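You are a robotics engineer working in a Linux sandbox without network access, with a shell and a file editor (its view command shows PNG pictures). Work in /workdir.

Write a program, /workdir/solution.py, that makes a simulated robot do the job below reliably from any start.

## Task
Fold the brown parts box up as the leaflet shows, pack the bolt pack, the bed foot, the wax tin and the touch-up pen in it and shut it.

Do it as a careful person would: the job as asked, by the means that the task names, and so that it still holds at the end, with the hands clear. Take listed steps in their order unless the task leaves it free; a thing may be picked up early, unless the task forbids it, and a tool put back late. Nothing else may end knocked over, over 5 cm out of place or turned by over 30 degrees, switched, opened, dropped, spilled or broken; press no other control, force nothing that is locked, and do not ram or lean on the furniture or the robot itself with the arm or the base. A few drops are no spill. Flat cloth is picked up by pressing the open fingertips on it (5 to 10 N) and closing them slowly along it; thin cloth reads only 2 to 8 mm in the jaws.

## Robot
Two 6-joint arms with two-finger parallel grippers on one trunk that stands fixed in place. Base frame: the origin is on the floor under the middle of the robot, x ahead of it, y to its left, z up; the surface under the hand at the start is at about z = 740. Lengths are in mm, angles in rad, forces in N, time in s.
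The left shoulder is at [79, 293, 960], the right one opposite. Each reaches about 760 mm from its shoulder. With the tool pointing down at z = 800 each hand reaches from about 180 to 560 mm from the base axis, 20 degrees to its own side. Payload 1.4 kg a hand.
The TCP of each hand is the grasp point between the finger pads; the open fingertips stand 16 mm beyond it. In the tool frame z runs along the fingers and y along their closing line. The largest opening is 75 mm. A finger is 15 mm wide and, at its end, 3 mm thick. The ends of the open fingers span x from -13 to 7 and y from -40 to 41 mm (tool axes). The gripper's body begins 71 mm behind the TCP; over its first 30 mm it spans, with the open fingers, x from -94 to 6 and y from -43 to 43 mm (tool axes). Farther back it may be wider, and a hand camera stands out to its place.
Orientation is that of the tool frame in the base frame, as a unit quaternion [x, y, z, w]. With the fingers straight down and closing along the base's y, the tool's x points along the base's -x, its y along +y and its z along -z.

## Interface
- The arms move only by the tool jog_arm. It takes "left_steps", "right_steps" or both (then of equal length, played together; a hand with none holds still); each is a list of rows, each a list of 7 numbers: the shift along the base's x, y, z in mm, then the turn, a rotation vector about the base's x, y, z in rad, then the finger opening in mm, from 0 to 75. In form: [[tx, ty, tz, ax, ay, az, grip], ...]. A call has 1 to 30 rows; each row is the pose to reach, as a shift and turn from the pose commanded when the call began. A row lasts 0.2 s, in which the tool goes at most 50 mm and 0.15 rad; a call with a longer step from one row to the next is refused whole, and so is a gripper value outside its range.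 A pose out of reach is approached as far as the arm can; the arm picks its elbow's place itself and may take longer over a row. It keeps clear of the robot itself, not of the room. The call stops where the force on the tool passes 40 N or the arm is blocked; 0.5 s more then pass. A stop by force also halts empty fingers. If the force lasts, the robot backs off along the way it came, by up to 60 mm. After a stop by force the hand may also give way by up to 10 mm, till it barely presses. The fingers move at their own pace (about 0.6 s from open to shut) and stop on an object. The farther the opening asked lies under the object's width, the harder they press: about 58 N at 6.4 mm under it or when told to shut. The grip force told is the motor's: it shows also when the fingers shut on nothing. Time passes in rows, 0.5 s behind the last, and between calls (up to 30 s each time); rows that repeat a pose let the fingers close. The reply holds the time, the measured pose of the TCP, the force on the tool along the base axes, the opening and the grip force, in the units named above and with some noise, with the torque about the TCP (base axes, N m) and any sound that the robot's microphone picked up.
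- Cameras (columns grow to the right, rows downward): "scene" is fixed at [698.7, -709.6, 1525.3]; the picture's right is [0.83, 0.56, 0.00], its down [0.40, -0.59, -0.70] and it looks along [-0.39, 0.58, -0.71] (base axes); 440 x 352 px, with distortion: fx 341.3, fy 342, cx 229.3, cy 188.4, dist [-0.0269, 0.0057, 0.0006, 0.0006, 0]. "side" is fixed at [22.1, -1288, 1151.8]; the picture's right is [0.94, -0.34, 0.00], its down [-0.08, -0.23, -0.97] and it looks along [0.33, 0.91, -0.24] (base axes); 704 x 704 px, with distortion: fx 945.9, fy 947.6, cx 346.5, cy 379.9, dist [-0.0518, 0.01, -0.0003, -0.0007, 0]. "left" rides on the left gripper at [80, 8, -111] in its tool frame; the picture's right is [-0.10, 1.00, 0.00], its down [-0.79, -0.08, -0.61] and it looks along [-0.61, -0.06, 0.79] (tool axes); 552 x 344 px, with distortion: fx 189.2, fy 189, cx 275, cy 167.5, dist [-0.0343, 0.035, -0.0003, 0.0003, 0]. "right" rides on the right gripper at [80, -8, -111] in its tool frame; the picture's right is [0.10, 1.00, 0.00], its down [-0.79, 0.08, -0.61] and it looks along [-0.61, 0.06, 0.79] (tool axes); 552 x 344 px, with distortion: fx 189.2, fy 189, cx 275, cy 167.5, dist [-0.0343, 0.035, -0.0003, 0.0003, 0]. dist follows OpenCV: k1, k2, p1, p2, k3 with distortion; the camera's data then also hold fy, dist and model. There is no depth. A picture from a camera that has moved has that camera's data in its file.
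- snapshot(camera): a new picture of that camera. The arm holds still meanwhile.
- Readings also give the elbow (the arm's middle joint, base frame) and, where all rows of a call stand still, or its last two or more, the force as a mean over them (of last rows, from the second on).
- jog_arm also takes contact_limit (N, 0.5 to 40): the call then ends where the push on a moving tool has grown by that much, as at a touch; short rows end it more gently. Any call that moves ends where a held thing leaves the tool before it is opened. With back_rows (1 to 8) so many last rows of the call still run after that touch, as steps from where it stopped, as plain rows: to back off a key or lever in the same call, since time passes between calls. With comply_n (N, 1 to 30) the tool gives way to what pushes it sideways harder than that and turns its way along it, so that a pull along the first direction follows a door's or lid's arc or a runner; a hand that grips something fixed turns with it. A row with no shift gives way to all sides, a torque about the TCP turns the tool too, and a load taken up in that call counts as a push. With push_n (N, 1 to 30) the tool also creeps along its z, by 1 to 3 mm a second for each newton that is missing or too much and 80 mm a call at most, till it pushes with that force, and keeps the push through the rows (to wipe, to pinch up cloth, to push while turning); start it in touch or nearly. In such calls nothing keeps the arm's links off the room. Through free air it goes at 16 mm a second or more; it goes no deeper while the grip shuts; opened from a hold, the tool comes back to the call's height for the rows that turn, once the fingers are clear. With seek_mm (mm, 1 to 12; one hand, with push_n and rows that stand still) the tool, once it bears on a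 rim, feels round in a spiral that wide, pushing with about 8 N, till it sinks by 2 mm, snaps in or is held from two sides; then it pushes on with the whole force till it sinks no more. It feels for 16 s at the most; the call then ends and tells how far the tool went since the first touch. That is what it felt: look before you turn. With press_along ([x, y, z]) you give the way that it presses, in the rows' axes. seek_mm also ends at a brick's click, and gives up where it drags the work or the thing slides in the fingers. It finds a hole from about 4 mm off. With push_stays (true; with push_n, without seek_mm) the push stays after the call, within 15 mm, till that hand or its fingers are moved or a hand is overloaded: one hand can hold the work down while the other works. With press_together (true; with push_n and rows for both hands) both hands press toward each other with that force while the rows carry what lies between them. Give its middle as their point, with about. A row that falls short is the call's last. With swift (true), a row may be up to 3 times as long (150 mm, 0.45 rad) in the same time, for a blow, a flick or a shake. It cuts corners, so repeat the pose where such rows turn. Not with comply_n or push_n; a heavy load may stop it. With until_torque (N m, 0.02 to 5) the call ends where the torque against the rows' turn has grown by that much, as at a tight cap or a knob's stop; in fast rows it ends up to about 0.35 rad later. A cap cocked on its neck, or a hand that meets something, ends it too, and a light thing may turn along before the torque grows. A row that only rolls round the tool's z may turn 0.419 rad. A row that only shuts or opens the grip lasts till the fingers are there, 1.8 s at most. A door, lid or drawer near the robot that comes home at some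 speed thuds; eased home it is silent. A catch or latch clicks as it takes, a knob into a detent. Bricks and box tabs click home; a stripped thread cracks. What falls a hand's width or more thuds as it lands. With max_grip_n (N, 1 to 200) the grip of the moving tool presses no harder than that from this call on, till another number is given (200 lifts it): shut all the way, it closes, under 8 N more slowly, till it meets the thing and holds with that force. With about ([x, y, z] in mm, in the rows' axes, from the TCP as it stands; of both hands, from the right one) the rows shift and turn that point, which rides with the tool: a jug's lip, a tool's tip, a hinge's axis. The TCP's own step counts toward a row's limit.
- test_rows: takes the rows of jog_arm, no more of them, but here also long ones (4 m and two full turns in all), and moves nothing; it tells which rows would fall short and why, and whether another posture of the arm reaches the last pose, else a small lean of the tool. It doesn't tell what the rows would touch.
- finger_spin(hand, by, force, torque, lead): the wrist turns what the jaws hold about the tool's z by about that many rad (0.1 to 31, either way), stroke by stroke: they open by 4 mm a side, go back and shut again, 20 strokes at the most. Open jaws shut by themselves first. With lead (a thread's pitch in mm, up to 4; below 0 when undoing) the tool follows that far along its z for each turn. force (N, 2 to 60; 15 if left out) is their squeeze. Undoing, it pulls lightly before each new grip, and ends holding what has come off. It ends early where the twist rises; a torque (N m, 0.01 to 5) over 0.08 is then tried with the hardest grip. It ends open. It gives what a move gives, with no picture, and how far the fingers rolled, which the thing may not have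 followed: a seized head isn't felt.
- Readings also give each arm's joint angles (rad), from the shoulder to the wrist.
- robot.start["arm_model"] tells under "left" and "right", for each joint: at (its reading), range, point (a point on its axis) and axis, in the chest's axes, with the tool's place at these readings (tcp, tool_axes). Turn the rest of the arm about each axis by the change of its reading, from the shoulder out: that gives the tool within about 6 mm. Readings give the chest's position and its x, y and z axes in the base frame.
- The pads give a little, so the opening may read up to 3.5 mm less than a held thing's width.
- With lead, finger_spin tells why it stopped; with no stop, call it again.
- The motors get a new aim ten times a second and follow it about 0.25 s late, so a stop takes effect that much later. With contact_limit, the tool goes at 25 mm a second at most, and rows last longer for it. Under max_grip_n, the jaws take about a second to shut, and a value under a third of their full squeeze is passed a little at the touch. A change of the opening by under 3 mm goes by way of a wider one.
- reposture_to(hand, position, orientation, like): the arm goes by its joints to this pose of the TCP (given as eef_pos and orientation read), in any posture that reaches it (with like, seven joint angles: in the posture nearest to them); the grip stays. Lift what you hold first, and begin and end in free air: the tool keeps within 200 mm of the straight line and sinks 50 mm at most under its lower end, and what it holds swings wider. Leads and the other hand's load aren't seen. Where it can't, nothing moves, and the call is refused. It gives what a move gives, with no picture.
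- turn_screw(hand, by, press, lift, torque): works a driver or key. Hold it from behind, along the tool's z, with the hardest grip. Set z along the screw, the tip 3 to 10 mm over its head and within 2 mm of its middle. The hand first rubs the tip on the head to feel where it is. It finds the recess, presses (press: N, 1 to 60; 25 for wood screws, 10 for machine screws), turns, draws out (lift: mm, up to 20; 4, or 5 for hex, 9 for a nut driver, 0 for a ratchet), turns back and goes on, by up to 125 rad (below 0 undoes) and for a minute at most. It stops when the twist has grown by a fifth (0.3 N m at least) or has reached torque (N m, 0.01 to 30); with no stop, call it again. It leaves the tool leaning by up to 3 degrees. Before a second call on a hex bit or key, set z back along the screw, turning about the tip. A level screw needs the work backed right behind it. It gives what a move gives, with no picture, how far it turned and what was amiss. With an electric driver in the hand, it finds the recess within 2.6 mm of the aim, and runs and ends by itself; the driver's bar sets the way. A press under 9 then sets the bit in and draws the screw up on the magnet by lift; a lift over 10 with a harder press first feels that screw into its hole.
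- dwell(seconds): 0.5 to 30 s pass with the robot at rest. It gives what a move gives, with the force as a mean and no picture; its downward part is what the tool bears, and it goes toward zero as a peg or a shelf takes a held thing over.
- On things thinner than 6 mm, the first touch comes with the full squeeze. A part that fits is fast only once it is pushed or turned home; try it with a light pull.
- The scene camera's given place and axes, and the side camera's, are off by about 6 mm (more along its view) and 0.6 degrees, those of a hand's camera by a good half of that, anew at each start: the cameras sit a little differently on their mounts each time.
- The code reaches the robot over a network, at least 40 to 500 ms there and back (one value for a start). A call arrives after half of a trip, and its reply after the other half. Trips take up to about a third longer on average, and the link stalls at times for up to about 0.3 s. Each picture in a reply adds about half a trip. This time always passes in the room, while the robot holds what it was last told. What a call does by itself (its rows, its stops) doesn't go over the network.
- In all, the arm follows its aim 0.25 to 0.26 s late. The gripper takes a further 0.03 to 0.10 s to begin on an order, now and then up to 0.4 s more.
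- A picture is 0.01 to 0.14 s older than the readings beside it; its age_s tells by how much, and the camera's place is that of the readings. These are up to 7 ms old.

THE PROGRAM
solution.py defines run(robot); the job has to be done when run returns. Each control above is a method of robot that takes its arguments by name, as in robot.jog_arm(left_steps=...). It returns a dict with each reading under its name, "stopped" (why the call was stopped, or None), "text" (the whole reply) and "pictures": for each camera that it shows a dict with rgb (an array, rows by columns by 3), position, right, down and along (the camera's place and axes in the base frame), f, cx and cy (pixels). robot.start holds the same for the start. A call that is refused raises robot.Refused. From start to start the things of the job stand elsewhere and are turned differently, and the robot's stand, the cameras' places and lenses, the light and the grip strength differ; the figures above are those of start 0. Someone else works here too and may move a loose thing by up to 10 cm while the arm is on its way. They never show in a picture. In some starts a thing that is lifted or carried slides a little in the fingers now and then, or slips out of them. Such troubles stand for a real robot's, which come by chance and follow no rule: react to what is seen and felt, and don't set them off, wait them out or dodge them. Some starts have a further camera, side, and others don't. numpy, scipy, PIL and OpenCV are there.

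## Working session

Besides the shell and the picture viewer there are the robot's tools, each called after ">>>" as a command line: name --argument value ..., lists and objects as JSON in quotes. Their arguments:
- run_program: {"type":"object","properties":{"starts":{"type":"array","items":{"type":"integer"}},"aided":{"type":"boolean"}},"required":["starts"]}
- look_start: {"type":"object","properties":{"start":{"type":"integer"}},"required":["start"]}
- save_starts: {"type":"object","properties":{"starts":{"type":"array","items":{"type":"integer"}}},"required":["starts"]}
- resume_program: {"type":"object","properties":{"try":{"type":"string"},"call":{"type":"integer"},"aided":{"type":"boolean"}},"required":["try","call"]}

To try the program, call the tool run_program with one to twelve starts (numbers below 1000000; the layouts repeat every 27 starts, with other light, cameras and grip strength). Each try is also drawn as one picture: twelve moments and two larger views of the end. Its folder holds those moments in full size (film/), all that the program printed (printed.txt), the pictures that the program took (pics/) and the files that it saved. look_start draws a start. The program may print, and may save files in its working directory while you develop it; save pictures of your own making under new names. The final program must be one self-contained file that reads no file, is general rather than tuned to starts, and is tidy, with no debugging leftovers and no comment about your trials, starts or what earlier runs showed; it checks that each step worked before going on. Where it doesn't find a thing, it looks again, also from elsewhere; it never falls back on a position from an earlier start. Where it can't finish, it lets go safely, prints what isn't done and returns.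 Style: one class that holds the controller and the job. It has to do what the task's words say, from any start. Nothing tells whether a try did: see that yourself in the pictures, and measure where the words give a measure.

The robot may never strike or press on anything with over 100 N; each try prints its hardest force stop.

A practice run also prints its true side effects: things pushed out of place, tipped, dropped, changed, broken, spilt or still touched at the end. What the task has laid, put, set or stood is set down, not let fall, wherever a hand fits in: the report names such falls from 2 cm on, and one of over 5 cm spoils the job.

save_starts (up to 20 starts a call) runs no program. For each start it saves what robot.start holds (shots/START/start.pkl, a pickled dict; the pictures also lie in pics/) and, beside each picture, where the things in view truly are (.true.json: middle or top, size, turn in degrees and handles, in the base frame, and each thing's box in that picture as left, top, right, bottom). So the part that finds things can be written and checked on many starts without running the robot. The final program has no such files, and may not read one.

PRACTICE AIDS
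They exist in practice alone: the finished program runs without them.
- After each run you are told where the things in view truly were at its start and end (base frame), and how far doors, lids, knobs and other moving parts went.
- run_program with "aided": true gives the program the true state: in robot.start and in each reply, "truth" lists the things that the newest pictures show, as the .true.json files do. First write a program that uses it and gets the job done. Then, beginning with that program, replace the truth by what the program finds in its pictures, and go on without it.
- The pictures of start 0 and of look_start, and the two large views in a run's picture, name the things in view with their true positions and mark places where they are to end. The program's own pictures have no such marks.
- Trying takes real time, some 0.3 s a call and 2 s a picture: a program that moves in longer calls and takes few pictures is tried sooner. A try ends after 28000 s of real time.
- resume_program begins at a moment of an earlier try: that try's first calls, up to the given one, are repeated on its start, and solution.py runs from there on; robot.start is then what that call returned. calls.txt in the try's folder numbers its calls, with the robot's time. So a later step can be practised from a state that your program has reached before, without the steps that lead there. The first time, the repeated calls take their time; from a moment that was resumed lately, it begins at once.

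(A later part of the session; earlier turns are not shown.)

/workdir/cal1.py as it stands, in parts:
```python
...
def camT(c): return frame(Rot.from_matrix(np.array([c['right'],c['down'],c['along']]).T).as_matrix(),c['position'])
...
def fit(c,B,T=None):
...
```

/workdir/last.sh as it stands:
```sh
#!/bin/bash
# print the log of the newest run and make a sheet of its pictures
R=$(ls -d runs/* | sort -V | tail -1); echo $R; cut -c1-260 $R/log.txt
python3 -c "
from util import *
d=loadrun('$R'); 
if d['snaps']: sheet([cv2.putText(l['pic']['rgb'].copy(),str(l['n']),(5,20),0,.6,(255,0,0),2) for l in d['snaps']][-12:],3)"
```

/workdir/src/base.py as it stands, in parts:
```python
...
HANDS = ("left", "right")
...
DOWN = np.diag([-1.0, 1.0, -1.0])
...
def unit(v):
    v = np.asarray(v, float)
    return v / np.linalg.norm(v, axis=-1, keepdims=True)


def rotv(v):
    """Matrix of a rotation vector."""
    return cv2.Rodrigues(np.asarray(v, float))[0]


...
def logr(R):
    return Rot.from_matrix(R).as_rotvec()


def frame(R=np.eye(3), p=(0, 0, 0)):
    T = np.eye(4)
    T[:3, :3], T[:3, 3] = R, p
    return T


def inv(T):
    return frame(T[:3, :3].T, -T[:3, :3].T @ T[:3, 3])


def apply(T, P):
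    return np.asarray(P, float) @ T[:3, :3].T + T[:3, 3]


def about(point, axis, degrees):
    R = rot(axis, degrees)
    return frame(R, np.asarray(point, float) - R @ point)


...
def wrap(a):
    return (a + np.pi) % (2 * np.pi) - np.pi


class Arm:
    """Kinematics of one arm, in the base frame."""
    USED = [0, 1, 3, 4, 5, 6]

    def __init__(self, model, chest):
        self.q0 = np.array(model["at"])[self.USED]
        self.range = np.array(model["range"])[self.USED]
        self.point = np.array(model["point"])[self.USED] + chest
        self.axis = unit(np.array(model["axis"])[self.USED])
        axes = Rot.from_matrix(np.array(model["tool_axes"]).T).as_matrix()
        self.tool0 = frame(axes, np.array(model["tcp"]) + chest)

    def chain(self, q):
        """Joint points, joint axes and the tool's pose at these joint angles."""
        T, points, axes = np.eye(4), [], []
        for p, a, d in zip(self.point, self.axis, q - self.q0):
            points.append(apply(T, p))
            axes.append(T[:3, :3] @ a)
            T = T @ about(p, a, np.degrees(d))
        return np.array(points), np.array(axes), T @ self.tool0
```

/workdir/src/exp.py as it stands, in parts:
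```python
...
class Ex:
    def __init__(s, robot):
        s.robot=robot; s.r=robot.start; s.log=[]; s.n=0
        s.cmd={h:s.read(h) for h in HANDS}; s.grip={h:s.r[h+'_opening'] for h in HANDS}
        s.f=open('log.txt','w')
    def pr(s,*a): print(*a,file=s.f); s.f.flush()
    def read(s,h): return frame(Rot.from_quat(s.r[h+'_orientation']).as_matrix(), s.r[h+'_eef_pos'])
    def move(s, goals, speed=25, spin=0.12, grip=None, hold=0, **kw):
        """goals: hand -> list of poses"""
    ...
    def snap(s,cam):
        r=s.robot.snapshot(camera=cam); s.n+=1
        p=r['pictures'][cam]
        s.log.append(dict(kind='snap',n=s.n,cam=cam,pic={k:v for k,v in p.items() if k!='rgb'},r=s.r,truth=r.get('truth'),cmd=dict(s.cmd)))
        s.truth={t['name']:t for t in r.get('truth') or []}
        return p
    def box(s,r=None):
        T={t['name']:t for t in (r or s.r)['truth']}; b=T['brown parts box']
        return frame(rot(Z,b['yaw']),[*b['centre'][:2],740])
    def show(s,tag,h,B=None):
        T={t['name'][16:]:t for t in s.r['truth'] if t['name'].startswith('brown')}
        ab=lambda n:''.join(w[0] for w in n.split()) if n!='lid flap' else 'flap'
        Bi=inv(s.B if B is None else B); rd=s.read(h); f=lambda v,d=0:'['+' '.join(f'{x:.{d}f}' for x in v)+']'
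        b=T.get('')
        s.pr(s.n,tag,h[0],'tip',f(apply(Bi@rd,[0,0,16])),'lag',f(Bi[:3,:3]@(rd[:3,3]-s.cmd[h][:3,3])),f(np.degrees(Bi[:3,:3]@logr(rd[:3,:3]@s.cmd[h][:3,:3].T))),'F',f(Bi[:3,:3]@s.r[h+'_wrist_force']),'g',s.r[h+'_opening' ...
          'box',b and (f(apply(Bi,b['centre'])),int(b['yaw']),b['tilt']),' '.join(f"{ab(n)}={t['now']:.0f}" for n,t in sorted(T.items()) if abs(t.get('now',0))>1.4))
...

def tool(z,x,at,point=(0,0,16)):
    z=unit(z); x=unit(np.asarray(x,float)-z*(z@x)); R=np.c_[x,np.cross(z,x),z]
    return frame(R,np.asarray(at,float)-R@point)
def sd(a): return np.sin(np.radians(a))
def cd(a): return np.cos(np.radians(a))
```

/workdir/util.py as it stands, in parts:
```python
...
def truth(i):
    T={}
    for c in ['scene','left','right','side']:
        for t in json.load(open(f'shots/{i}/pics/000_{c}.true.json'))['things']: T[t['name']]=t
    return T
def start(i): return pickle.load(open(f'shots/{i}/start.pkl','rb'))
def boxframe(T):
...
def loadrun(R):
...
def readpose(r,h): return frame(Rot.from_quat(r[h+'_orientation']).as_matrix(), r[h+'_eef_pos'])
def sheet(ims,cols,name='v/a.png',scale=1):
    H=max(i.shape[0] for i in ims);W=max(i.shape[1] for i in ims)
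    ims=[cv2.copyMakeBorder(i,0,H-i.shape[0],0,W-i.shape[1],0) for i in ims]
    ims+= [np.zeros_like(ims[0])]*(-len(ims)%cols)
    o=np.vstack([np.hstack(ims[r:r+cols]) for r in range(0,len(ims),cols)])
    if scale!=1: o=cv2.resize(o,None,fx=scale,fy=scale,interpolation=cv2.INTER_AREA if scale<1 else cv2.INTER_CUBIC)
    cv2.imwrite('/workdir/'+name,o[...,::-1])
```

```bash
cd /workdir; python3 -c "
from cal1 import *
d=loadrun(7); o,R=boxframe(truth(17)); B=frame(R,o); out=[]
for l in d['snaps']:
    if l['cam']!='right': continue
    c=l['pic'];h='right';T,n,m,obs=fit(c,B);Tr=readpose(l['r'],h);M=inv(Tr)@camT(c);Tt=T@inv(M);g=l['r']['right_opening']/2
    print(l['n'],n,round(m,2),np.round(Tt[:3,3]-Tr[:3,3],1),'rot',np.round(np.degrees(logr(Tt[:3,:3]@Tr[:3,:3].T)),1),np.round(apply(inv(B)@Tt,[[0,g,16],[0,-g,16]]),1).tolist())
    out.append(cv2.resize(c['rgb'][90:230,170:390],None,fx=2.5,fy=2.5,interpolation=cv2.INTER_CUBIC))
sheet(out,3)"
```

```text
3 13 0.23 [-7.2 -4.1 -3.8] rot [-3.1 -2.9  3. ] [[73.8, -8.9, 54.7], [148.7, -6.1, 52.0]]
10 4 0.12 [-2.1 -5.  -6.2] rot [-1.1 -1.3  1.9] [[80.7, -7.0, -1.1], [155.5, -5.3, -5.6]]
15 2 0.0 [-1.7 -0.4 -2.4] rot [-0.4 -0.1  0.2] [[86.1, -1.4, 1.3], [138.0, -1.3, 6.9]]
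20 0 nan [0. 0. 0.] rot [-0. -0. -0.] [[94.8, -0.8, 1.4], [128.6, -0.6, 18.4]]
26 1 0.0 [ 7.8 16.4  3.8] rot [ 4.3 -1.9 -1.3] [[111.6, 18.5, 6.5], [111.7, 18.5, 6.6]]
41 11 0.28 [ 18.9  22.9 -33. ] rot [ 4.9  5.7 -9.6] [[102.8, 28.1, 67.2], [152.1, 19.8, 61.6]]
numpy/_core/fromnumeric.py:3860: RuntimeWarning: Mean of empty slice.
  return _methods._mean(a, axis=axis, dtype=dtype,
numpy/_core/_methods.py:144: RuntimeWarning: invalid value encountered in scalar divide
  ret = ret.dtype.type(ret / rcount)
```

View /workdir/v/a.png

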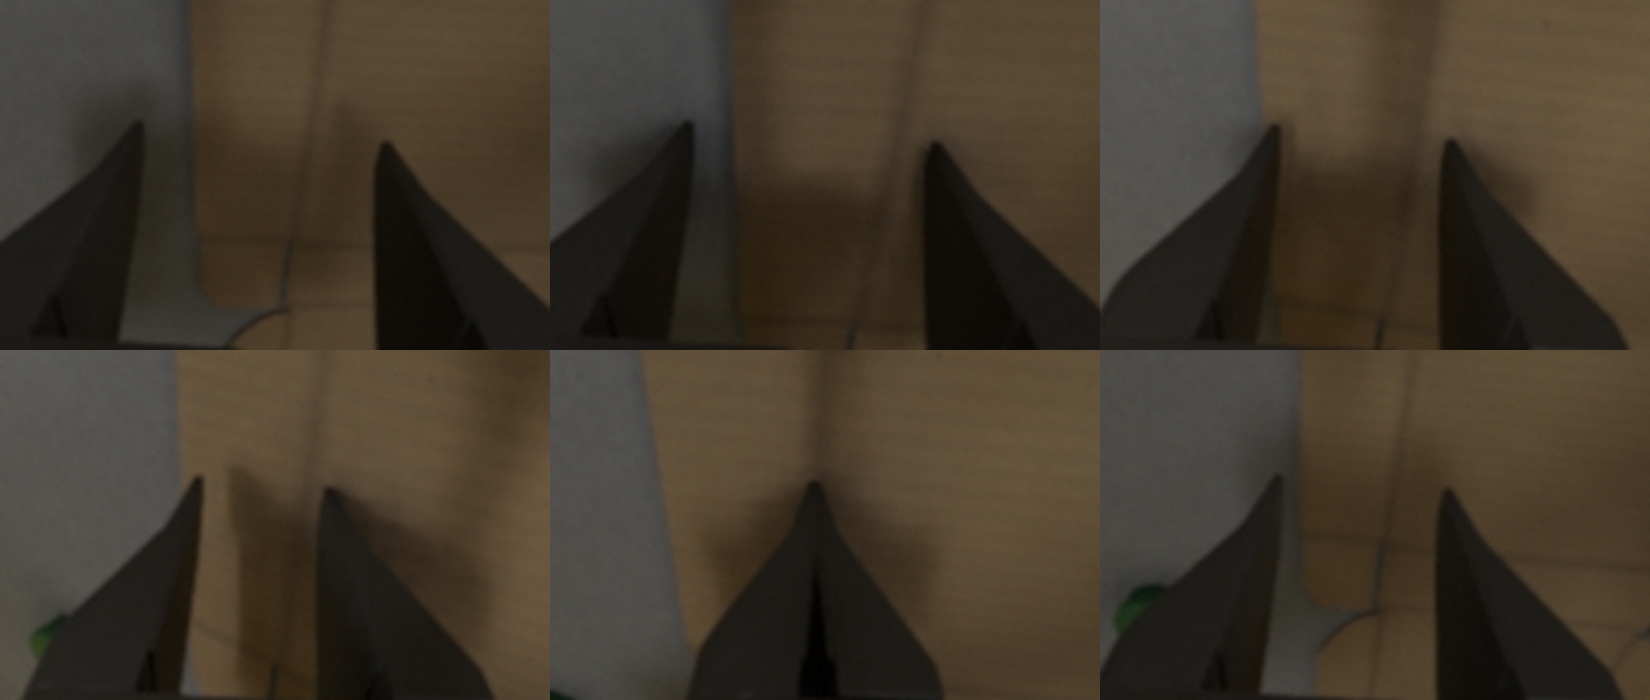

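```bash
cd /workdir; cat > e3.py <<'E'
def main(e):
    e.B=B=e.box(); h='right'; s=1
    H=lambda z:B@tool([.3,-.5,-1],[-.6,1,0],[20,85,z])
    e.move({'left':[H(60),H(10)]},grip={'left':0}); e.move({'left':[H(-18)]},speed=6); e.show('hold','left')
    def P(lean,g,x,z,y=-50): return B@tool([s*sd(lean),0,-cd(lean)],-Y,[s*x,y,z],(0,-s*g/2,16))
    for lean,g in ((-7,75),(-22,75),(-22,0)):
        e.move({h:[P(lean,g,155,60),P(lean,g,155,10)]},grip={h:g}); e.snap(h)
        e.move({h:[P(lean,g,155,-7)]},speed=6); e.show(f'down {lean} {g}',h)
        e.move({h:[P(lean,g,138,-7)]},speed=4); e.show('in',h)
        e.move({h:[P(lean,g,122,-7)]},speed=4); e.show('in',h); e.snap(h)
        for z in (0,5,10,18):
            e.move({h:[P(lean,g,122,z)]},speed=4); e.show(f'z{z}',h)
        e.snap(h)
        e.move({h:[P(lean,g,160,18)]},speed=8); e.show('out',h)
        e.move({h:[P(lean,g,160,50),P(lean,g,130,50),P(lean,g,130,-8),P(lean,g,130,50)]},speed=12); e.show('flat',h)
E
cat src/base.py src/exp.py e3.py > solution.py
```

```text
(no output)
```

>>> run_program --starts '[17]' --aided true

```text
start 17: the program ran to its end; ended at 50 s after 41 calls; force stops 0; side effects: parts box is still touched; picture: runs/008_start17/film.png
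truly, at the start (base frame, mm): brown parts box middle [319.0, -80.0, 741.0], turned 0.0 degrees; bolt pack middle [261.0, -455.0, 751.0], turned -179.0 degrees; brown parts box inside top [319.0, -79.0, 743.0], turned 0.0 degrees; bed foot middle [555.0, -230.0, 751.0], turned -174.0 degrees; wax tin middle [555.0, 91.0, 750.0], turned -40.0 degrees; touch-up pen middle [295.0, 347.0, 749.0], turned 89.0 degrees; brown parts box front wall middle [320.0, -203.0, 741.0], turned to -0.0 degrees (shut 90.0, open 0.0); brown parts box wall top middle [320.0, -232.0, 741.0], turned to -0.0 degrees (shut 90.0, open 0.0); brown parts box inner wall middle [320.0, -260.0, 741.0], turned to 0.0 degrees (shut 90.0, open 0.0); brown parts box right front ear middle [437.0, -202.0, 741.0], turned to -0.0 degrees (shut 90.0, open 0.0); brown parts box left front ear middle [203.0, -203.0, 741.0], turned to -0.0 degrees (shut 90.0, open 0.0); brown parts box right side middle [436.0, -80.0, 741.0], turned to 0.0 degrees (shut 90.0, open 0.0); brown parts box back wall middle [318.0, 42.0, 741.0], turned to -0.0 degrees (shut 90.0, open 0.0); brown parts box left back ear middle [201.0, 41.0, 741.0], turned to 0.0 degrees (shut 90.0, open 0.0); brown parts box left side middle [202.0, -81.0, 741.0], turned to 0.0 degrees (shut 90.0, open 0.0); brown parts box lid middle [318.0, 159.0, 741.0], turned to 0.0 degrees (shut 90.0, open 0.0)
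truly, at the end (base frame, mm): brown parts box middle [331.0, -94.0, 741.0], turned 0.0 degrees; bolt pack middle [261.0, -455.0, 751.0], turned -179.0 degrees; brown parts box inside top [331.0, -92.0, 743.0], turned 0.0 degrees; bed foot middle [555.0, -230.0, 751.0], turned -174.0 degrees; wax tin middle [555.0, 91.0, 750.0], turned -40.0 degrees; touch-up pen middle [295.0, 347.0, 749.0], turned 89.0 degrees; brown parts box back wall middle [332.0, 28.0, 741.0], turned to 0.1 degrees (shut 90.0, open 0.0); brown parts box right side middle [448.0, -95.0, 741.0], turned to 0.0 degrees (shut 90.0, open 0.0); brown parts box right front ear middle [447.0, -217.0, 742.0], turned to 0.1 degrees (shut 90.0, open 0.0); brown parts box right back ear middle [449.0, 27.0, 742.0], turned to 0.2 degrees (shut 90.0, open 0.0); brown parts box left back ear middle [215.0, 29.0, 742.0], turned to 0.1 degrees (shut 90.0, open 0.0); brown parts box lid middle [332.0, 145.0, 742.0], turned to -0.0 degrees (shut 90.0, open 0.0); brown parts box front wall middle [330.0, -216.0, 742.0], turned to -0.0 degrees (shut 90.0, open 0.0); brown parts box left side middle [214.0, -93.0, 742.0], turned to 0.1 degrees (shut 90.0, open 0.0); brown parts box wall top middle [330.0, -245.0, 742.0], turned to -0.0 degrees (shut 90.0, open 0.0); brown parts box right lid wing middle [439.0, 148.0, 742.0], turned to 0.0 degrees (shut 90.0, open 0.0)
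truly, parts that move: brown parts box front wall turns from 90 (shut) to 0 (open) degrees: -0 at the start, -0 to -0 on the way, -0 at the end; brown parts box wall top turns from 90 (shut) to 0 (open) degrees: -0 at the start, -0 to -0 on the way, -0 at the end; brown parts box inner wall turns from 90 (shut) to 0 (open) degrees: 0 at the start, 0 to 0 on the way, -0 at the end; brown parts box right front ear turns from 90 (shut) to 0 (open) degrees: -0 at the start, -0 to 0.1 on the way, 0.1 at the end; brown parts box left front ear turns from 90 (shut) to 0 (open) degrees: -0 at the start, -0 to -0 on the way, -0 at the end; brown parts box right side turns from 90 (shut) to 0 (open) degrees: 0 at the start, 0 to 0.1 on the way, 0 at the end; brown parts box back wall turns from 90 (shut) to 0 (open) degrees: -0 at the start, -0 to 0.1 on the way, 0.1 at the end; brown parts box left back ear turns from 90 (shut) to 0 (open) degrees: 0 at the start, 0 to 0.1 on the way, 0.1 at the end
```

```bash
cd /workdir; ./last.sh
```

```text
runs/008_start17
2 hold l tip [32 72 8] lag [11 -12 25] [-3 -2 0] F [-5 5 13] g 0.3 42 box ('[10 -12 1]', 0, 0) 
5 down -7 75 r tip [120 -49 4] lag [2 0 6] [0 -0 -0] F [-0 0 2] g 74.9 0 box ('[10 -12 1]', 0, 0) 
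6 in r tip [115 -49 3] lag [14 1 6] [1 -2 0] F [5 1 1] g 74.9 0 box ('[10 -12 1]', 0, 0) 
7 in r tip [105 -48 4] lag [19 2 6] [1 -4 0] F [6 2 1] g 75.0 0 box ('[10 -12 1]', 0, 0) 
9 z0 r tip [97 -50 5] lag [12 -0 0] [0 -2 0] F [3 1 1] g 75.0 0 box ('[10 -12 1]', 0, 0) 
10 z5 r tip [87 -53 7] lag [2 -2 -2] [-0 -0 0] F [2 0 -0] g 75.0 0 box ('[10 -12 1]', 0, 0) 
11 z10 r tip [86 -53 9] lag [1 -3 -6] [-0 -0 0] F [1 1 -3] g 74.9 0 box ('[10 -12 1]', 0, 0) 
12 z18 r tip [86 -56 12] lag [1 -6 -10] [-1 -0 0] F [1 -1 -4] g 74.9 0 box ('[10 -12 1]', 0, 0) 
14 out r tip [123 -50 24] lag [-0 -0 2] [-0 -1 0] F [-8 -4 1] g 75.0 0 box ('[11 -13 1]', 0, 0) 
15 flat r tip [103 -54 50] lag [10 -4 -4] [1 -2 -1] F [2 -3 -2] g 74.9 0 box ('[11 -13 1]', 0, 0) 
  !! 16 ['right hand out of reach, approached as far as the arm can: row 3 (row 3: joint 4 at its end (1 is at the shoulder); short by 7.0 mm and 0.052 rad)']
18 down -22 75 r tip [117 -51 21] lag [-3 -1 14] [-1 1 0] F [-2 0 4] g 74.7 0 box ('[11 -13 1]', 0, 0) 
19 in r tip [114 -50 19] lag [10 -0 12] [1 -2 0] F [4 1 5] g 74.8 0 box ('[11 -13 1]', 0, 0) 
20 in r tip [112 -50 16] lag [24 0 9] [1 -5 1] F [7 1 7] g 74.9 0 box ('[11 -13 1]', 0, 0) 
22 z0 r tip [110 -51 17] lag [22 -1 3] [1 -4 1] F [5 -1 2] g 74.9 0 box ('[11 -13 1]', 0, 0) 
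23 z5 r tip [97 -52 19] lag [10 -2 0] [0 -2 1] F [1 1 1] g 74.9 0 box ('[11 -13 1]', 0, 0) 
24 z10 r tip [91 -54 21] lag [3 -4 -3] [-0 -0 1] F [7 3 -0] g 74.9 0 box ('[11 -13 1]', 0, 0) 
25 z18 r tip [87 -56 23] lag [-0 -6 -9] [-0 1 1] F [5 2 -2] g 74.8 0 box ('[11 -14 1]', 0, 0) 
  !! 27 ['right hand out of reach, approached as far as the arm can: row 5 (row 5: joint 4 at its end (1 is at the shoulder); short by 7.0 mm and 0.0 rad)']
27 out r tip [115 -52 29] lag [0 0 0] [0 0 0] F [-3 -1 1] g 74.9 0 box ('[11 -14 1]', 0, 0) 
  !! 28 ['right hand out of reach, approached as far as the arm can: row 2 (row 2: joint 4 at its end (1 is at the shoulder); short by 11.0 mm and 0.0 rad)']
28 flat r tip [114 -53 29] lag [0 0 0] [0 0 0] F [2 1 -1] g 74.9 0 box ('[11 -14 1]', 0, 0) 
  !! 29 ['right hand out of reach, approached as far as the arm can: row 1 (row 1: joint 4 at its end (1 is at the shoulder); short by 15.0 mm and 0.0 rad)']
  !! 31 ['right hand out of reach, approached as far as the arm can: row 3 (row 3: joint 4 at its end (1 is at the shoulder); short by 7.0 mm and 0.0 rad)']
31 down -22 0 r tip [123 -50 28] lag [0 0 0] [0 0 0] F [10 4 -2] g 0.1 39 box ('[12 -14 1]', 0, 0) 
  !! 32 ['right hand out of reach, approached as far as the arm can: row 7 (row 7: joint 4 at its end (1 is at the shoulder); short by 5.0 mm and 0.0 rad)']
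32 in r tip [128 -53 9] lag [0 0 0] [0 0 0] F [-1 0 -1] g 0.1 38 box ('[12 -14 1]', 0, 0) 
33 in r tip [127 -51 7] lag [5 -1 14] [0 -1 -0] F [5 2 5] g 0.1 38 box ('[12 -14 1]', 0, 0) 
35 z0 r tip [126 -51 8] lag [4 -1 8] [0 -1 -0] F [-7 -4 4] g 0.1 39 box ('[12 -14 1]', 0, 0) 
36 z5 r tip [126 -51 8] lag [4 -1 3] [0 -1 -0] F [-6 -4 4] g 0.1 38 box ('[12 -14 1]', 0, 0) 
37 z10 r tip [126 -51 8] lag [4 -1 -2] [0 -1 -0] F [-5 -3 2] g 0.1 38 box ('[12 -14 1]', 0, 0) 
38 z18 r tip [124 -52 11] lag [2 -2 -7] [0 -0 -0] F [1 2 -0] g 0.1 38 box ('[12 -14 1]', 0, 0) 
  !! 40 ['right hand out of reach, approached as far as the arm can: row 1 (row 1: joint 4 at its end (1 is at the shoulder); short by 5.0 mm and 0.0 rad)']
40 out r tip [127 -52 15] lag [0 0 0] [0 0 0] F [-1 -1 0] g 0.1 38 box ('[12 -14 1]', 0, 0) 
  !! 41 ['right hand out of reach, approached as far as the arm can: row 1 (row 1: joint 4 at its end (1 is at the shoulder); short by 8.0 mm and 0.0 rad)']
41 flat r tip [128 -51 15] lag [0 0 0] [0 0 0] F [11 5 -2] g 0.1 38 box ('[12 -14 1]', 0, 0) 
```

```bash
cd /workdir; python3 - <<'E'
s=open('src/base.py').read()
s+='''
    def jacobian(self, q, point=None):
        points, axes, T = self.chain(q)
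        at = T[:3, 3] if point is None else point
        return np.vstack([np.cross(axes, at - points).T, axes.T])
'''
open('src/base.py','w').write(s)
E
python3 -c "
from util import *
np.set_printoptions(precision=3,suppress=True,linewidth=200)
D=[];Tq=[]
for run in (5,7,8):
  d=loadrun(run)
  for h in HANDS:
    arm=Arm(d['start']['arm_model'][h],np.array([0,0,960.]))
    for l in d['log']:
        if l['kind']!='move' or (run==8 and l['n']>15) or (run==5 and h=='right'): continue
        r=l['r'];q=np.array(r[h+'_joint angles'])[Arm.USED];J=arm.jacobian(q);T=readpose(r,h);C=l['cmd'][h]
        dq=np.linalg.solve(J,np.r_[C[:3,3]-T[:3,3],logr(C[:3,:3]@T[:3,:3].T)])
        tau=-J.T@np.r_[np.array(r[h+'_wrist_force'])/1000,r[h+'_wrist_torque']]
        D.append(dq);Tq.append(tau)
        if run==7 and h=='right' and l['n']<28 or run==8 and l['n']<8 : print(run,h[0],l['n'],dq,tau)
D=np.array(D);Tq=np.array(Tq)
for j in range(6): print(j,np.polyfit(D[:,j],Tq[:,j],1),1/np.polyfit(Tq[:,j],D[:,j],1)[0])
for i in (0,1,26):
  for h in HANDS:
    a=Arm(start(i)['arm_model'][h],np.array([0,0,960.])); P,A,T=a.chain(np.array([0,0,np.pi/2,0,np.pi/2,0]))
    if i==0: print(P,A,T)
    else: print(T[:3,3],P[4])
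"
```

```text
7 r 1 [ 0. -0.  0. -0. -0.  0.] [ 0.322 -0.283 -0.247  0.007 -0.199  0.059]
7 r 2 [ 0.004  0.006 -0.01   0.006 -0.001 -0.003] [ 0.089 -0.75  -1.399 -1.036 -0.007 -0.201]
7 r 4 [ 0.002  0.002  0.013 -0.011 -0.001 -0.002] [ 0.184  0.463  0.347  0.083 -0.137 -0.007]
7 r 5 [ 0.002  0.004  0.006 -0.009 -0.001 -0.002] [ 0.339 -1.291 -2.826 -2.217 -0.061 -0.336]
7 r 6 [ 0.004  0.001  0.009 -0.007  0.001 -0.001] [ 0.038  0.495  0.383  0.108 -0.042  0.002]
7 r 7 [ 0.001  0.008  0.014 -0.018 -0.001 -0.   ] [-0.15   0.664  0.509  0.107  0.041  0.024]
7 r 8 [ 0.002  0.017  0.017 -0.029 -0.001  0.001] [ 0.224  1.454  0.386 -0.508 -0.033 -0.064]
7 r 9 [ 0.004  0.025  0.021 -0.042 -0.001 -0.001] [-0.05   2.939  1.579 -0.172 -0.069 -0.006]
7 r 11 [ 0.004  0.036  0.011 -0.03  -0.003 -0.001] [ 0.024  3.75   2.683  0.517 -0.109  0.203]
7 r 12 [ 0.003  0.031  0.018 -0.041 -0.003  0.003] [-0.318  3.394  2.343  0.377 -0.028  0.117]
7 r 13 [ 0.     0.024  0.029 -0.055 -0.006  0.003] [-0.194  2.937  1.835  0.166 -0.119  0.137]
7 r 14 [ 0.003  0.029  0.017 -0.045 -0.002  0.006] [-0.477  3.173  1.881  0.073  0.007  0.082]
7 r 17 [-0.002  0.025  0.022 -0.053 -0.013  0.005] [-0.219  3.224  1.976  0.159 -0.23   0.107]
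7 r 18 [ 0.     0.03   0.007 -0.029 -0.019  0.01 ] [-0.361  2.484  1.298  0.041 -0.177  0.089]
7 r 19 [-0.     0.024  0.011 -0.02  -0.028  0.013] [-0.343  2.339  1.26   0.181 -0.263  0.119]
7 r 22 [-0.001  0.02   0.015 -0.011 -0.032  0.014] [ 0.127  1.855  1.489  0.47  -0.304  0.239]
7 r 23 [-0.002  0.02   0.006  0.011 -0.044  0.014] [ 0.918  0.721 -0.846 -0.805 -0.71   0.02 ]
7 r 24 [-0.001  0.022  0.011  0.011 -0.045  0.004] [ 0.272  1.142  0.054 -0.392 -0.382 -0.048]
7 r 25 [ 0.003  0.026  0.014  0.008 -0.038  0.003] [ 0.749  0.939 -0.97  -1.311 -0.529 -0.171]
8 l 1 [-0.004  0.008  0.007 -0.014 -0.005 -0.009] [-0.32   0.794  0.381  0.035  0.141 -0.089]
8 l 2 [ 0.     0.055  0.019 -0.009  0.004 -0.004] [-0.067  3.65   0.327 -0.413  0.123 -0.115]
8 l 3 [ 0.001  0.055  0.017 -0.005  0.006 -0.004] [-0.201  3.93   0.906 -0.098  0.201 -0.07 ]
8 l 5 [ 0.001  0.054  0.017 -0.005  0.006 -0.004] [ 0.135  3.809  0.614 -0.267  0.067 -0.096]
8 l 6 [ 0.001  0.054  0.018 -0.005  0.006 -0.004] [ 0.143  4.329  1.194  0.034  0.082 -0.057]
8 l 7 [ 0.     0.054  0.018 -0.006  0.006 -0.004] [-0.09   4.023  0.787 -0.171  0.164 -0.094]
8 r 1 [ 0. -0.  0. -0. -0.  0.] [ 0.187 -0.048 -0.335 -0.285 -0.111  0.044]
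8 r 2 [ 0. -0.  0. -0. -0.  0.] [-0.086 -0.036 -0.27  -0.224  0.05  -0.02 ]
8 r 3 [ 0.002  0.011 -0.002  0.     0.    -0.004] [ 0.128  0.715  0.39  -0.059 -0.091 -0.056]
8 r 5 [ 0.002  0.013  0.003 -0.008  0.002 -0.001] [-0.261  1.078  0.535 -0.025  0.008 -0.002]
8 r 6 [ 0.01   0.006  0.019  0.017 -0.009  0.01 ] [ 0.406  1.209  1.834  1.054 -0.159  0.194]
8 r 7 [ 0.01   0.008  0.02   0.034 -0.021  0.015] [ 0.375  1.709  2.457  1.404 -0.385  0.29 ]
0 [38.913 -0.055] 191.4900252338082
1 [77.817 -0.185] 99.61320343146451
2 [52.166  0.064] 116.91144527748435
3 [-1.77  -0.117] -722.2925939198318
4 [10.699  0.035] 28.143403102908856
5 [11.065 -0.044] 44.9971971461852
[[  60.     300.     919.1  ]
 [  80.002  299.933  960.   ]
 [  79.988  300.009 1224.023]
 [ 325.022  300.004 1283.997]
 [ 399.07   300.013 1323.431]
 [ 434.322  300.051 1284.015]] [[ 0.  0. -1.]
 [-0.  1.  0.]
 [-0.  1. -0.]
 [-0.  1. -0.]
 [ 0.  0.  1.]
 [-1.  0.  0.]] [[  -0.       0.       1.     565.319]
 [   0.       1.      -0.     300.008]
 [  -1.       0.      -0.    1239.906]
 [   0.       0.       0.       1.   ]]
[[  60.    -300.     919.1  ]
 [  80.026 -299.971  960.   ]
 [  80.036 -299.942 1223.971]
 [ 324.988 -300.008 1284.028]
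 [ 399.022 -300.002 1323.572]
 [ 434.288 -300.01  1284.096]] [[ 0.  0.  1.]
 [ 0.  1.  0.]
 [ 0.  1.  0.]
 [ 0.  1. -0.]
 [ 0. -0. -1.]
 [ 1. -0.  0.]] [[   0.       0.       1.     565.317]
 [  -0.       1.      -0.    -300.022]
 [  -1.      -0.       0.    1240.078]
 [   0.       0.       0.       1.   ]]
[ 565.307  299.961 1240.019] [ 399.025  300.041 1323.51 ]
[ 565.29  -299.992 1240.029] [ 398.975 -300.048 1323.508]
[ 565.355  300.008 1239.976] [ 399.062  299.977 1323.427]
[ 565.307 -299.997 1239.966] [ 398.956 -300.022 1323.488]
```

```bash
cd /workdir
python3 - <<'E'
s=open('src/base.py').read()
s=s[:s.index('class Arm')]
s+='''def sind(a):
    return np.sin(np.radians(a))


def cosd(a):
    return np.cos(np.radians(a))


def tool(z, x, at, point=(0, 0, 16)):
    """Tool pose with the fingers along z, the camera towards x and a point of the tool at a place."""
    z = unit(z)
    x = unit(np.asarray(x, float) - z * (z @ x))
    R = np.c_[x, np.cross(z, x), z]
    return frame(R, np.asarray(at, float) - R @ point)


def hand_balls(opening):
    """Spheres (x, y, z, radius) that fill the gripper and its camera, in the tool's frame."""
    finger = [(3, 2, 13, 3), (-5, 2, 13, 3), (2, 3, 3, 4), (-12, 3, 3, 4), (1, 4, -9, 5), (-11, 4, -9, 5),
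              (-22, 4, -9, 5), (0, 6, -22, 7), (-16, 6, -22, 7), (-31, 6, -22, 7), (-3, 9, -37, 10),
              (-22, 9, -37, 10), (-42, 9, -37, 10), (-6, 13, -56, 14), (-32, 13, -56, 14),
              (-58, 13, -56, 14), (-83, 13, -61, 14)]
    balls = [(x, s * (y + opening / 2), z, r) for s in (1, -1) for x, y, z, r in finger]
    balls += [(x, y, -76, 17) for x in (-8, -44, -80) for y in (-30, 0, 30)]
    balls += [(-44, 0, z, 31) for z in (-105, -135, -165, -190)]
    balls += [(-82, 0, -97, 18), (10, 0, -122, 10), (35, 0, -122, 10), (60, 0, -122, 12), (88, 0, -120, 25)]
    return np.array(balls, float)


class Arm:
    """Kinematics, springiness and bulk of one arm, in the base frame."""
    USED = [0, 1, 3, 4, 5, 6]
    LEVEL = np.array([0, 0, np.pi / 2, 0, np.pi / 2, 0])
    STIFF = np.array([80, 80, 80, 10, 10, 10]) * 1e3

    def __init__(self, model, chest):
        self.q0 = np.array(model["at"])[self.USED]
        self.range = np.array(model["range"])[self.USED]
        self.point = np.array(model["point"])[self.USED] + chest
        self.axis = unit(np.array(model["axis"])[self.USED])
        axes = Rot.from_matrix(np.array(model["tool_axes"]).T).as_matrix()
        self.tool0 = frame(axes, np.array(model["tcp"]) + chest)
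        self.point, self.axis, self.tool0 = self.chain(self.LEVEL)
        self.q0 = self.LEVEL

    def chain(self, q):
        """Joint points, joint axes and the tool's pose at these joint angles."""
        R, t, points, axes = np.eye(3), np.zeros(3), [], []
        for p, a, d in zip(self.point, self.axis, q - self.q0):
            points.append(R @ p + t)
            axes.append(R @ a)
            R = R @ rotv(a * d)
            t = points[-1] - R @ p
        return np.array(points), np.array(axes), frame(R, t) @ self.tool0

    def jacobian(self, q, point):
        points, axes, _ = self.chain(q)
        return np.vstack([np.cross(axes, point - points).T, axes.T])

    def solve(self, T):
        """Joint angles for a pose, and the least room (rad) that they leave to the joints' ends."""
        P, A = self.point, self.axis
        w = apply(T @ inv(self.tool0), P[4]) - P[0]
        azimuth = np.arctan2(w[1], w[0])
        M = rotv(-azimuth * Z) @ T[:3, :3] @ self.tool0[:3, :3].T
        pitch, swing = np.arctan2(-M[2, 0], M[0, 0]), np.arcsin(np.clip(M[1, 0], -1, 1))
        roll = np.arctan2(-M[1, 2], M[1, 1])
        link = P[4, 0] - P[3, 0]
        out = np.hypot(w[0], w[1]) - link * np.cos(pitch) - (P[1, 0] - P[0, 0])
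        up = w[2] + P[0, 2] - P[1, 2] + link * np.sin(pitch)
        a, b, c = P[2, 2] - P[1, 2], np.linalg.norm(P[3] - P[2]), np.hypot(out, up)
        cosine = (c * c - a * a - b * b) / (2 * a * b)
        bend = np.arccos(np.clip(cosine, -1, 1))
        q2 = np.arctan2(out, up) - np.arctan2(b * np.sin(bend), a + b * np.cos(bend))
        q3 = bend + np.arctan2(P[3, 2] - P[2, 2], P[3, 0] - P[2, 0])
        q = np.array([azimuth * A[0, 2], q2, q3, wrap(pitch - q2 - q3 + np.pi / 2),
                      np.pi / 2 + swing * A[4, 2], roll * A[5, 0]])
        room = min(np.min(q - self.range[:, 0]), np.min(self.range[:, 1] - q), (a + b - c) / 100)
        return q, room

    def loaded(self, T, point, force):
        """The pose to command so that the tool rests at T while a point of it pushes with a force."""
        q = self.solve(T)[0]
        J = self.jacobian(q, apply(T, point))
        return self.chain(q + J[:3].T @ force / self.STIFF)[2] @ inv(self.chain(q)[2]) @ T

    def balls(self, T, opening):
        """Spheres (x, y, z, radius) that fill the arm and its hand at a pose."""
        P, A, _ = self.chain(self.solve(T)[0])
        hand = hand_balls(opening)
        links = [[*(P[1] + s * (P[2] - P[1])), 42] for s in np.linspace(0.4, 1, 4)]
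        links += [[*(P[2] + s * (P[3] - P[2])), 42] for s in np.linspace(0.15, 1, 7)]
        links += [[*(P[4] + 66 * A[4] * self.axis[4, 2]), 47]]
        return np.vstack([np.c_[apply(T, hand[:, :3]), hand[:, 3]], links])


def gap(a, b):
    """Clearance between two sets of spheres."""
    return np.min(np.linalg.norm(a[:, None, :3] - b[None, :, :3], axis=2) - a[:, None, 3] - b[None, :, 3])
'''
s=s.replace("""        self.q0 = self.LEVEL
""","""        self.q0 = self.LEVEL
        self.point[4, 2] = self.point[5, 2]
""")
open('src/base.py','w').write(s)
s=open('src/exp.py').read()
s=s[:s.index('def tool')]+"sd,cd=sind,cosd\n"
s=s.replace("        s.f=open(","        s.arm={h:Arm(s.r['arm_model'][h],np.array([0,0,960.])) for h in HANDS}\n        s.f=open(")
open('src/exp.py','w').write(s)
E
cat > e3.py <<'E'
def main(e):
    e.B=B=e.box(); h='right'; s=1; A=e.arm
    H=lambda z:B@tool([0,-.6,-1],[-1,.5,0],[-20,90,z])
    e.move({'left':[H(60),H(10)]},grip={'left':0}); e.move({'left':[H(0),A['left'].loaded(H(3),[0,0,16],-25*Z)]},speed=6); e.show('hold','left')
    def P(lean,g,x,z,F=(0,0,0),y=-70):
        pt=(0,-s*g/2,16); T=B@tool([s*sd(lean),0,-cd(lean)],-Y,[s*x,y,z],pt)
        assert A[h].solve(T)[1]>0,(lean,g,x,z)
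        return A[h].loaded(T,pt,np.array(F,float))
    for lean,g in ((-7,75),(-16,75),(-14,0)):
        e.pr('gap',gap(A[h].balls(P(lean,g,140,0),g),A['left'].balls(H(3),0)))
        e.move({h:[P(lean,g,155,60),P(lean,g,155,10)]},grip={h:g}); e.snap(h)
        e.move({h:[P(lean,g,155,0,(0,0,-4))]},speed=6); e.show(f'down {lean} {g}',h)
        e.move({h:[P(lean,g,143,0,(-3,0,-4))]},speed=6); e.show('in',h)
        e.move({h:[P(lean,g,143,0,(-7,0,-4))]},speed=6); e.show('in',h); e.snap(h)
        for z in (-2,0,2,4,6):
            e.move({h:[P(lean,g,143,max(z,0),(-7,0,z))]},speed=4); e.show(f'z{z}',h)
        e.snap(h)
        e.move({h:[P(lean,g,155,18)]},speed=8); e.show('out',h)
        T={t['name'][16:]:t for t in e.r['truth']}
        if T['right side']['now']>8: break
E
cat src/base.py src/exp.py e3.py > solution.py; python3 -c "
from util import *
import time
for h in HANDS:
  a=Arm(start(1)['arm_model'][h],np.array([0,0,960.]))
  q=np.array([.3,.5,1.2,.9,1.9,-1.]); t=time.time(); print(a.solve(a.chain(q)[2]),time.time()-t)
B=frame(np.eye(3),[319,-80,740])
for lean,g in ((-7,75),(-16,75),(-14,0)): print(a.solve(B@tool([sind(lean),0,-cosd(lean)],-Y,[155,-70,60],(0,-g/2,16))))
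"
```

```text
(array([ 0.29997221,  0.49980075,  1.20015959,  0.90017393,  1.8999269 ,
       -0.99999581]), np.float64(0.5832246322821237)) 0.00023746490478515625
(array([ 0.29990118,  0.49997343,  1.20001427,  0.89998932,  1.89989087,
       -1.00006302]), np.float64(0.582440368637997)) 0.00015115737915039062
(array([ 0.45248049,  0.81978408,  1.31855053,  1.11319496,  1.51744589,
       -1.1213343 ]), np.float64(0.4226950356042589))
(array([ 0.42531726,  0.99251039,  1.00656135,  1.39796725,  1.45677311,
       -1.1602153 ]), np.float64(0.13792275375363672))
(array([ 0.4005174 ,  1.16321605,  0.7099756 ,  1.49404262,  1.47628496,
       -1.18107367]), np.float64(0.04184737782685377))
```

>>> run_program --starts '[17]' --aided true

```text
start 17: the program ran to its end; ended at 53 s after 41 calls; force stops 0; side effects: parts box is still touched; parts box back is still touched; picture: runs/009_start17/film.png
truly, at the start (base frame, mm): brown parts box middle [319.0, -80.0, 741.0], turned 0.0 degrees; bolt pack middle [261.0, -455.0, 751.0], turned -179.0 degrees; brown parts box inside top [319.0, -79.0, 743.0], turned 0.0 degrees; bed foot middle [555.0, -230.0, 751.0], turned -174.0 degrees; wax tin middle [555.0, 91.0, 750.0], turned -40.0 degrees; touch-up pen middle [295.0, 347.0, 749.0], turned 89.0 degrees; brown parts box front wall middle [320.0, -203.0, 741.0], turned to -0.0 degrees (shut 90.0, open 0.0); brown parts box wall top middle [320.0, -232.0, 741.0], turned to -0.0 degrees (shut 90.0, open 0.0); brown parts box inner wall middle [320.0, -260.0, 741.0], turned to 0.0 degrees (shut 90.0, open 0.0); brown parts box right front ear middle [437.0, -202.0, 741.0], turned to -0.0 degrees (shut 90.0, open 0.0); brown parts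 box left front ear middle [203.0, -203.0, 741.0], turned to -0.0 degrees (shut 90.0, open 0.0); brown parts box right side middle [436.0, -80.0, 741.0], turned to 0.0 degrees (shut 90.0, open 0.0); brown parts box back wall middle [318.0, 42.0, 741.0], turned to -0.0 degrees (shut 90.0, open 0.0); brown parts box left back ear middle [201.0, 41.0, 741.0], turned to 0.0 degrees (shut 90.0, open 0.0); brown parts box left side middle [202.0, -81.0, 741.0], turned to 0.0 degrees (shut 90.0, open 0.0); brown parts box lid middle [318.0, 159.0, 741.0], turned to 0.0 degrees (shut 90.0, open 0.0)
truly, at the end (base frame, mm): brown parts box middle [303.0, -84.0, 741.0], turned -6.0 degrees; bolt pack middle [261.0, -455.0, 751.0], turned -179.0 degrees; brown parts box inside top [303.0, -82.0, 743.0], turned -6.0 degrees; bed foot middle [555.0, -230.0, 751.0], turned -174.0 degrees; wax tin middle [555.0, 91.0, 750.0], turned -40.0 degrees; touch-up pen middle [295.0, 347.0, 749.0], turned 89.0 degrees; brown parts box back wall middle [317.0, 37.0, 741.0], turned to 0.1 degrees (shut 90.0, open 0.0); brown parts box right side middle [420.0, -97.0, 742.0], turned to 1.2 degrees (shut 90.0, open 0.0); brown parts box left back ear middle [200.0, 50.0, 742.0], turned to 1.3 degrees (shut 90.0, open 0.0); brown parts box right front ear middle [406.0, -219.0, 742.0], turned to -0.1 degrees (shut 90.0, open 0.0); brown parts box right back ear middle [433.0, 24.0, 742.0], turned to 1.0 degrees (shut 90.0, open 0.0); brown parts box lid middle [329.0, 154.0, 742.0], turned to -0.1 degrees (shut 90.0, open 0.0); brown parts box left side middle [187.0, -71.0, 742.0], turned to 0.2 degrees (shut 90.0, open 0.0); brown parts box left lid wing middle [223.0, 169.0, 742.0], turned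 to 0.0 degrees (shut 90.0, open 0.0); brown parts box right lid wing middle [436.0, 146.0, 742.0], turned to -0.0 degrees (shut 90.0, open 0.0); brown parts box front wall middle [290.0, -206.0, 742.0], turned to -0.0 degrees (shut 90.0, open 0.0)
truly, parts that move: brown parts box front wall turns from 90 (shut) to 0 (open) degrees: -0 at the start, -0.2 to -0 on the way, -0 at the end; brown parts box wall top turns from 90 (shut) to 0 (open) degrees: -0 at the start, -0 to -0 on the way, -0 at the end; brown parts box inner wall turns from 90 (shut) to 0 (open) degrees: 0 at the start, 0 to 0 on the way, -0 at the end; brown parts box right front ear turns from 90 (shut) to 0 (open) degrees: -0 at the start, -0.1 to -0 on the way, -0.1 at the end; brown parts box left front ear turns from 90 (shut) to 0 (open) degrees: -0 at the start, -0 to -0 on the way, -0 at the end; brown parts box right side turns from 90 (shut) to 0 (open) degrees: 0 at the start, 0 to 1.8 on the way, 1.2 at the end; brown parts box back wall turns from 90 (shut) to 0 (open) degrees: -0 at the start, -0 to 4.1 on the way, 0.1 at the end; brown parts box left back ear turns from 90 (shut) to 0 (open) degrees: 0 at the start, 0 to 3.8 on the way, 1.3 at the end
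```

```bash
cd /workdir; ./last.sh
```

```text
runs/009_start17
2 hold l tip [-24 94 1] lag [34 -67 54] [-17 -4 0] F [1 -1 24] g 0.3 42 box ('[0 0 1]', 0, 0) 
gap 49.444169421302135
5 down -7 75 r tip [114 -69 4] lag [4 1 10] [0 -1 -0] F [2 0 5] g 74.9 0 box ('[0 0 1]', 0, 0) 
6 in r tip [108 -70 3] lag [33 5 10] [1 -7 1] F [6 1 4] g 75.0 0 box ('[0 0 1]', 0, 0) 
7 in r tip [102 -70 4] lag [59 10 8] [2 -13 2] F [3 -1 4] g 75.0 0 box ('[0 0 1]', 0, 0) 
9 z-2 r tip [99 -72 5] lag [52 8 5] [2 -11 2] F [6 -0 1] g 75.0 0 box ('[-2 -1 2]', -1, 0) 
10 z0 r tip [97 -74 5] lag [47 7 1] [2 -10 2] F [5 -1 0] g 75.0 1 box ('[-4 -1 2]', -1, 0) 
11 z2 r tip [94 -77 7] lag [40 4 -4] [2 -9 2] F [-0 -2 -1] g 75.0 0 box ('[-6 -1 2]', -2, 0) 
12 z4 r tip [93 -77 12] lag [35 3 -6] [2 -8 1] F [5 -1 -2] g 75.0 0 box ('[-7 -1 5]', -3, 2) bw=2 lbe=2 rbe=2
13 z6 r tip [92 -77 18] lag [31 3 -6] [1 -7 1] F [5 -1 -1] g 75.0 0 box ('[-7 -1 7]', -3, 4) bw=4 lbe=3 rbe=3 rs=2
15 out r tip [115 -69 23] lag [-3 1 0] [0 0 -0] F [-4 -2 1] g 75.0 0 box ('[-8 -2 2]', -3, 0) 
gap 51.71695593988896
18 down -16 75 r tip [118 -68 11] lag [2 1 12] [-0 -1 0] F [-5 -1 5] g 74.9 0 box ('[-8 -2 2]', -3, 0) 
19 in r tip [114 -68 10] lag [33 4 9] [2 -7 1] F [2 -2 4] g 75.0 0 box ('[-8 -2 2]', -3, 0) 
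20 in r tip [98 -67 13] lag [46 9 7] [3 -11 2] F [4 0 6] g 75.0 0 box ('[-8 -2 2]', -3, 0) 
22 z-2 r tip [93 -67 15] lag [41 9 3] [3 -10 2] F [8 2 2] g 75.0 0 box ('[-8 -2 2]', -3, 0) 
23 z0 r tip [93 -68 15] lag [39 9 -2] [3 -9 2] F [4 0 1] g 75.0 0 box ('[-8 -2 2]', -3, 0) 
24 z2 r tip [90 -70 17] lag [35 7 -8] [3 -8 2] F [8 2 -1] g 75.0 0 box ('[-10 -2 2]', -4, 0) 
25 z4 r tip [89 -71 21] lag [32 7 -11] [3 -8 1] F [3 -2 -1] g 75.0 0 box ('[-11 -3 5]', -4, 2) bw=2 lbe=2 rbe=2
26 z6 r tip [88 -72 27] lag [30 7 -13] [3 -7 1] F [6 -1 -2] g 75.0 1 box ('[-11 -3 8]', -4, 4) bw=4 lbe=4 rbe=4 rs=2
28 out r tip [117 -68 30] lag [-2 2 2] [0 0 -0] F [3 1 -1] g 75.0 0 box ('[-12 -3 1]', -4, 0) 
gap 84.56819185611651
31 down -14 0 r tip [157 -67 2] lag [2 2 15] [0 -1 -0] F [0 1 5] g 0.0 38 box ('[-12 -3 1]', -4, 0) 
32 in r tip [153 -65 3] lag [32 5 14] [2 -7 1] F [7 2 5] g 0.0 38 box ('[-12 -3 1]', -4, 0) 
33 in r tip [127 -66 4] lag [36 8 12] [3 -8 1] F [-3 -2 6] g 0.0 38 box ('[-12 -3 1]', -4, 0) 
35 z-2 r tip [126 -66 4] lag [36 8 6] [3 -8 1] F [10 3 1] g 0.0 38 box ('[-12 -3 1]', -4, 0) 
36 z0 r tip [126 -67 4] lag [35 9 -0] [3 -8 1] F [6 2 1] g 0.0 39 box ('[-12 -3 1]', -5, 0) 
37 z2 r tip [125 -69 5] lag [33 8 -7] [3 -8 1] F [5 0 0] g 0.0 38 box ('[-13 -3 2]', -5, 0) 
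38 z4 r tip [122 -71 11] lag [30 6 -10] [2 -7 1] F [6 0 -2] g 0.0 37 box ('[-15 -4 5]', -6, 2) bw=2 lbe=2 rbe=2
39 z6 r tip [102 -79 26] lag [11 -0 -4] [1 -2 0] F [5 1 -2] g 0.0 38 box ('[-16 -4 1]', -6, 0) 
41 out r tip [152 -68 19] lag [-2 2 1] [0 0 -0] F [8 3 0] g 0.0 38 box ('[-16 -4 1]', -6, 0) 
```

```bash
cd /workdir; cat > e4.py <<'E'
def main(e):
    e.B=B=e.box(); h='right'; s=1; A=e.arm
    e.move({'left':frame(DOWN,[300,300,950])})
    def P(lean,g,x,z,F=(0,0,0),y=0,f=-1):
        pt=(0,f*s*g/2,16); T=B@tool([s*sd(lean),0,-cd(lean)],-Y,[s*x,y,z],pt)
        assert A[h].solve(T)[1]>0,(lean,g,x,z)
        return A[h].loaded(T,pt,np.array(F,float))
    e.move({h:[P(-7,75,155,60),P(-7,75,155,10)]},grip={h:75}); e.snap(h)
    e.move({h:[P(-7,75,155,0,(0,0,-3))]},speed=6); e.show('down',h)
    e.move({h:[P(-7,75,141,0,(-3,0,-3))]},speed=6); e.show('in',h)
    x=apply(inv(B)@e.read(h),[0,-37.5,16])[0]
    e.move({h:[P(-5,75,x,0,(0,0,-12))]},speed=8); e.show('press',h)
    seq=[(-4,72),(-3,69),(-1.5,66),(1,63),(5,60),(10,57),(15,54)]
    e.move({h:[P(l,g,x-g,3,(0,0,-14),f=1) for l,g in seq]},grip={h:[g for l,g in seq]}); e.show('sweep',h); e.snap(h)
    for l in (25,40,55):
        e.move({h:[P(l,54,x-54,3,(0,0,-12),f=1)]},spin=.08); e.show(f'lean{l}',h)
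    e.snap(h); e.snap('scene')
    e.move({h:[P(55,75,x-54,3,(0,0,-8),f=1)]},grip={h:75}); e.show('open',h)
    e.move({h:[P(55,75,x-54,20,f=1),P(20,75,x-54,60,f=1),P(0,75,x-66,60,f=1)]}); e.show('up',h)
    e.r=e.robot.dwell(seconds=10); e.n+=1; e.show('dwell',h)
    x=x-51.5
    e.move({h:[P(0,75,x-12,8,f=1)]},speed=10); e.show('down',h)
    seq=[(66,10),(57,12),(48,14),(39,17),(30,20),(21,20),(12,20),(0,20)]
    e.move({h:[P(0,g,x-g/7,z,f=1) for g,z in seq]},grip={h:[g for g,z in seq]},hold=2); e.show('shut',h); e.snap(h)
    for lean in (0,15,30,45):
        Q=lambda l,g,d=20:B@about([x,0,1.5],Y,-l)@inv(B)@P(0,g,x,d,f=0)
        e.move({h:[Q(lean,0)]},grip={h:0},spin=.06,hold=1); e.show(f'bend{lean}',h)
        e.move({h:[Q(lean,0),Q(0,0)]},grip={h:[70,70]},spin=.1,hold=1); e.show(f'open',h)
        e.r=e.robot.dwell(seconds=10); e.n+=1; e.show('dwell',h)
        e.move({h:[Q(0,0)]},grip={h:0},hold=3); e.show(f'shut',h)
    e.move({h:[Q(0,0),Q(0,0),Q(0,0,100)]},grip={h:70}); e.show('up',h); e.snap(h); e.snap('scene')
    for k in range(2): e.r=e.robot.dwell(seconds=30); e.n+=1; e.show('dwell',h)
E
cat src/base.py src/exp.py e4.py > solution.py
```

```text
(no output)
```

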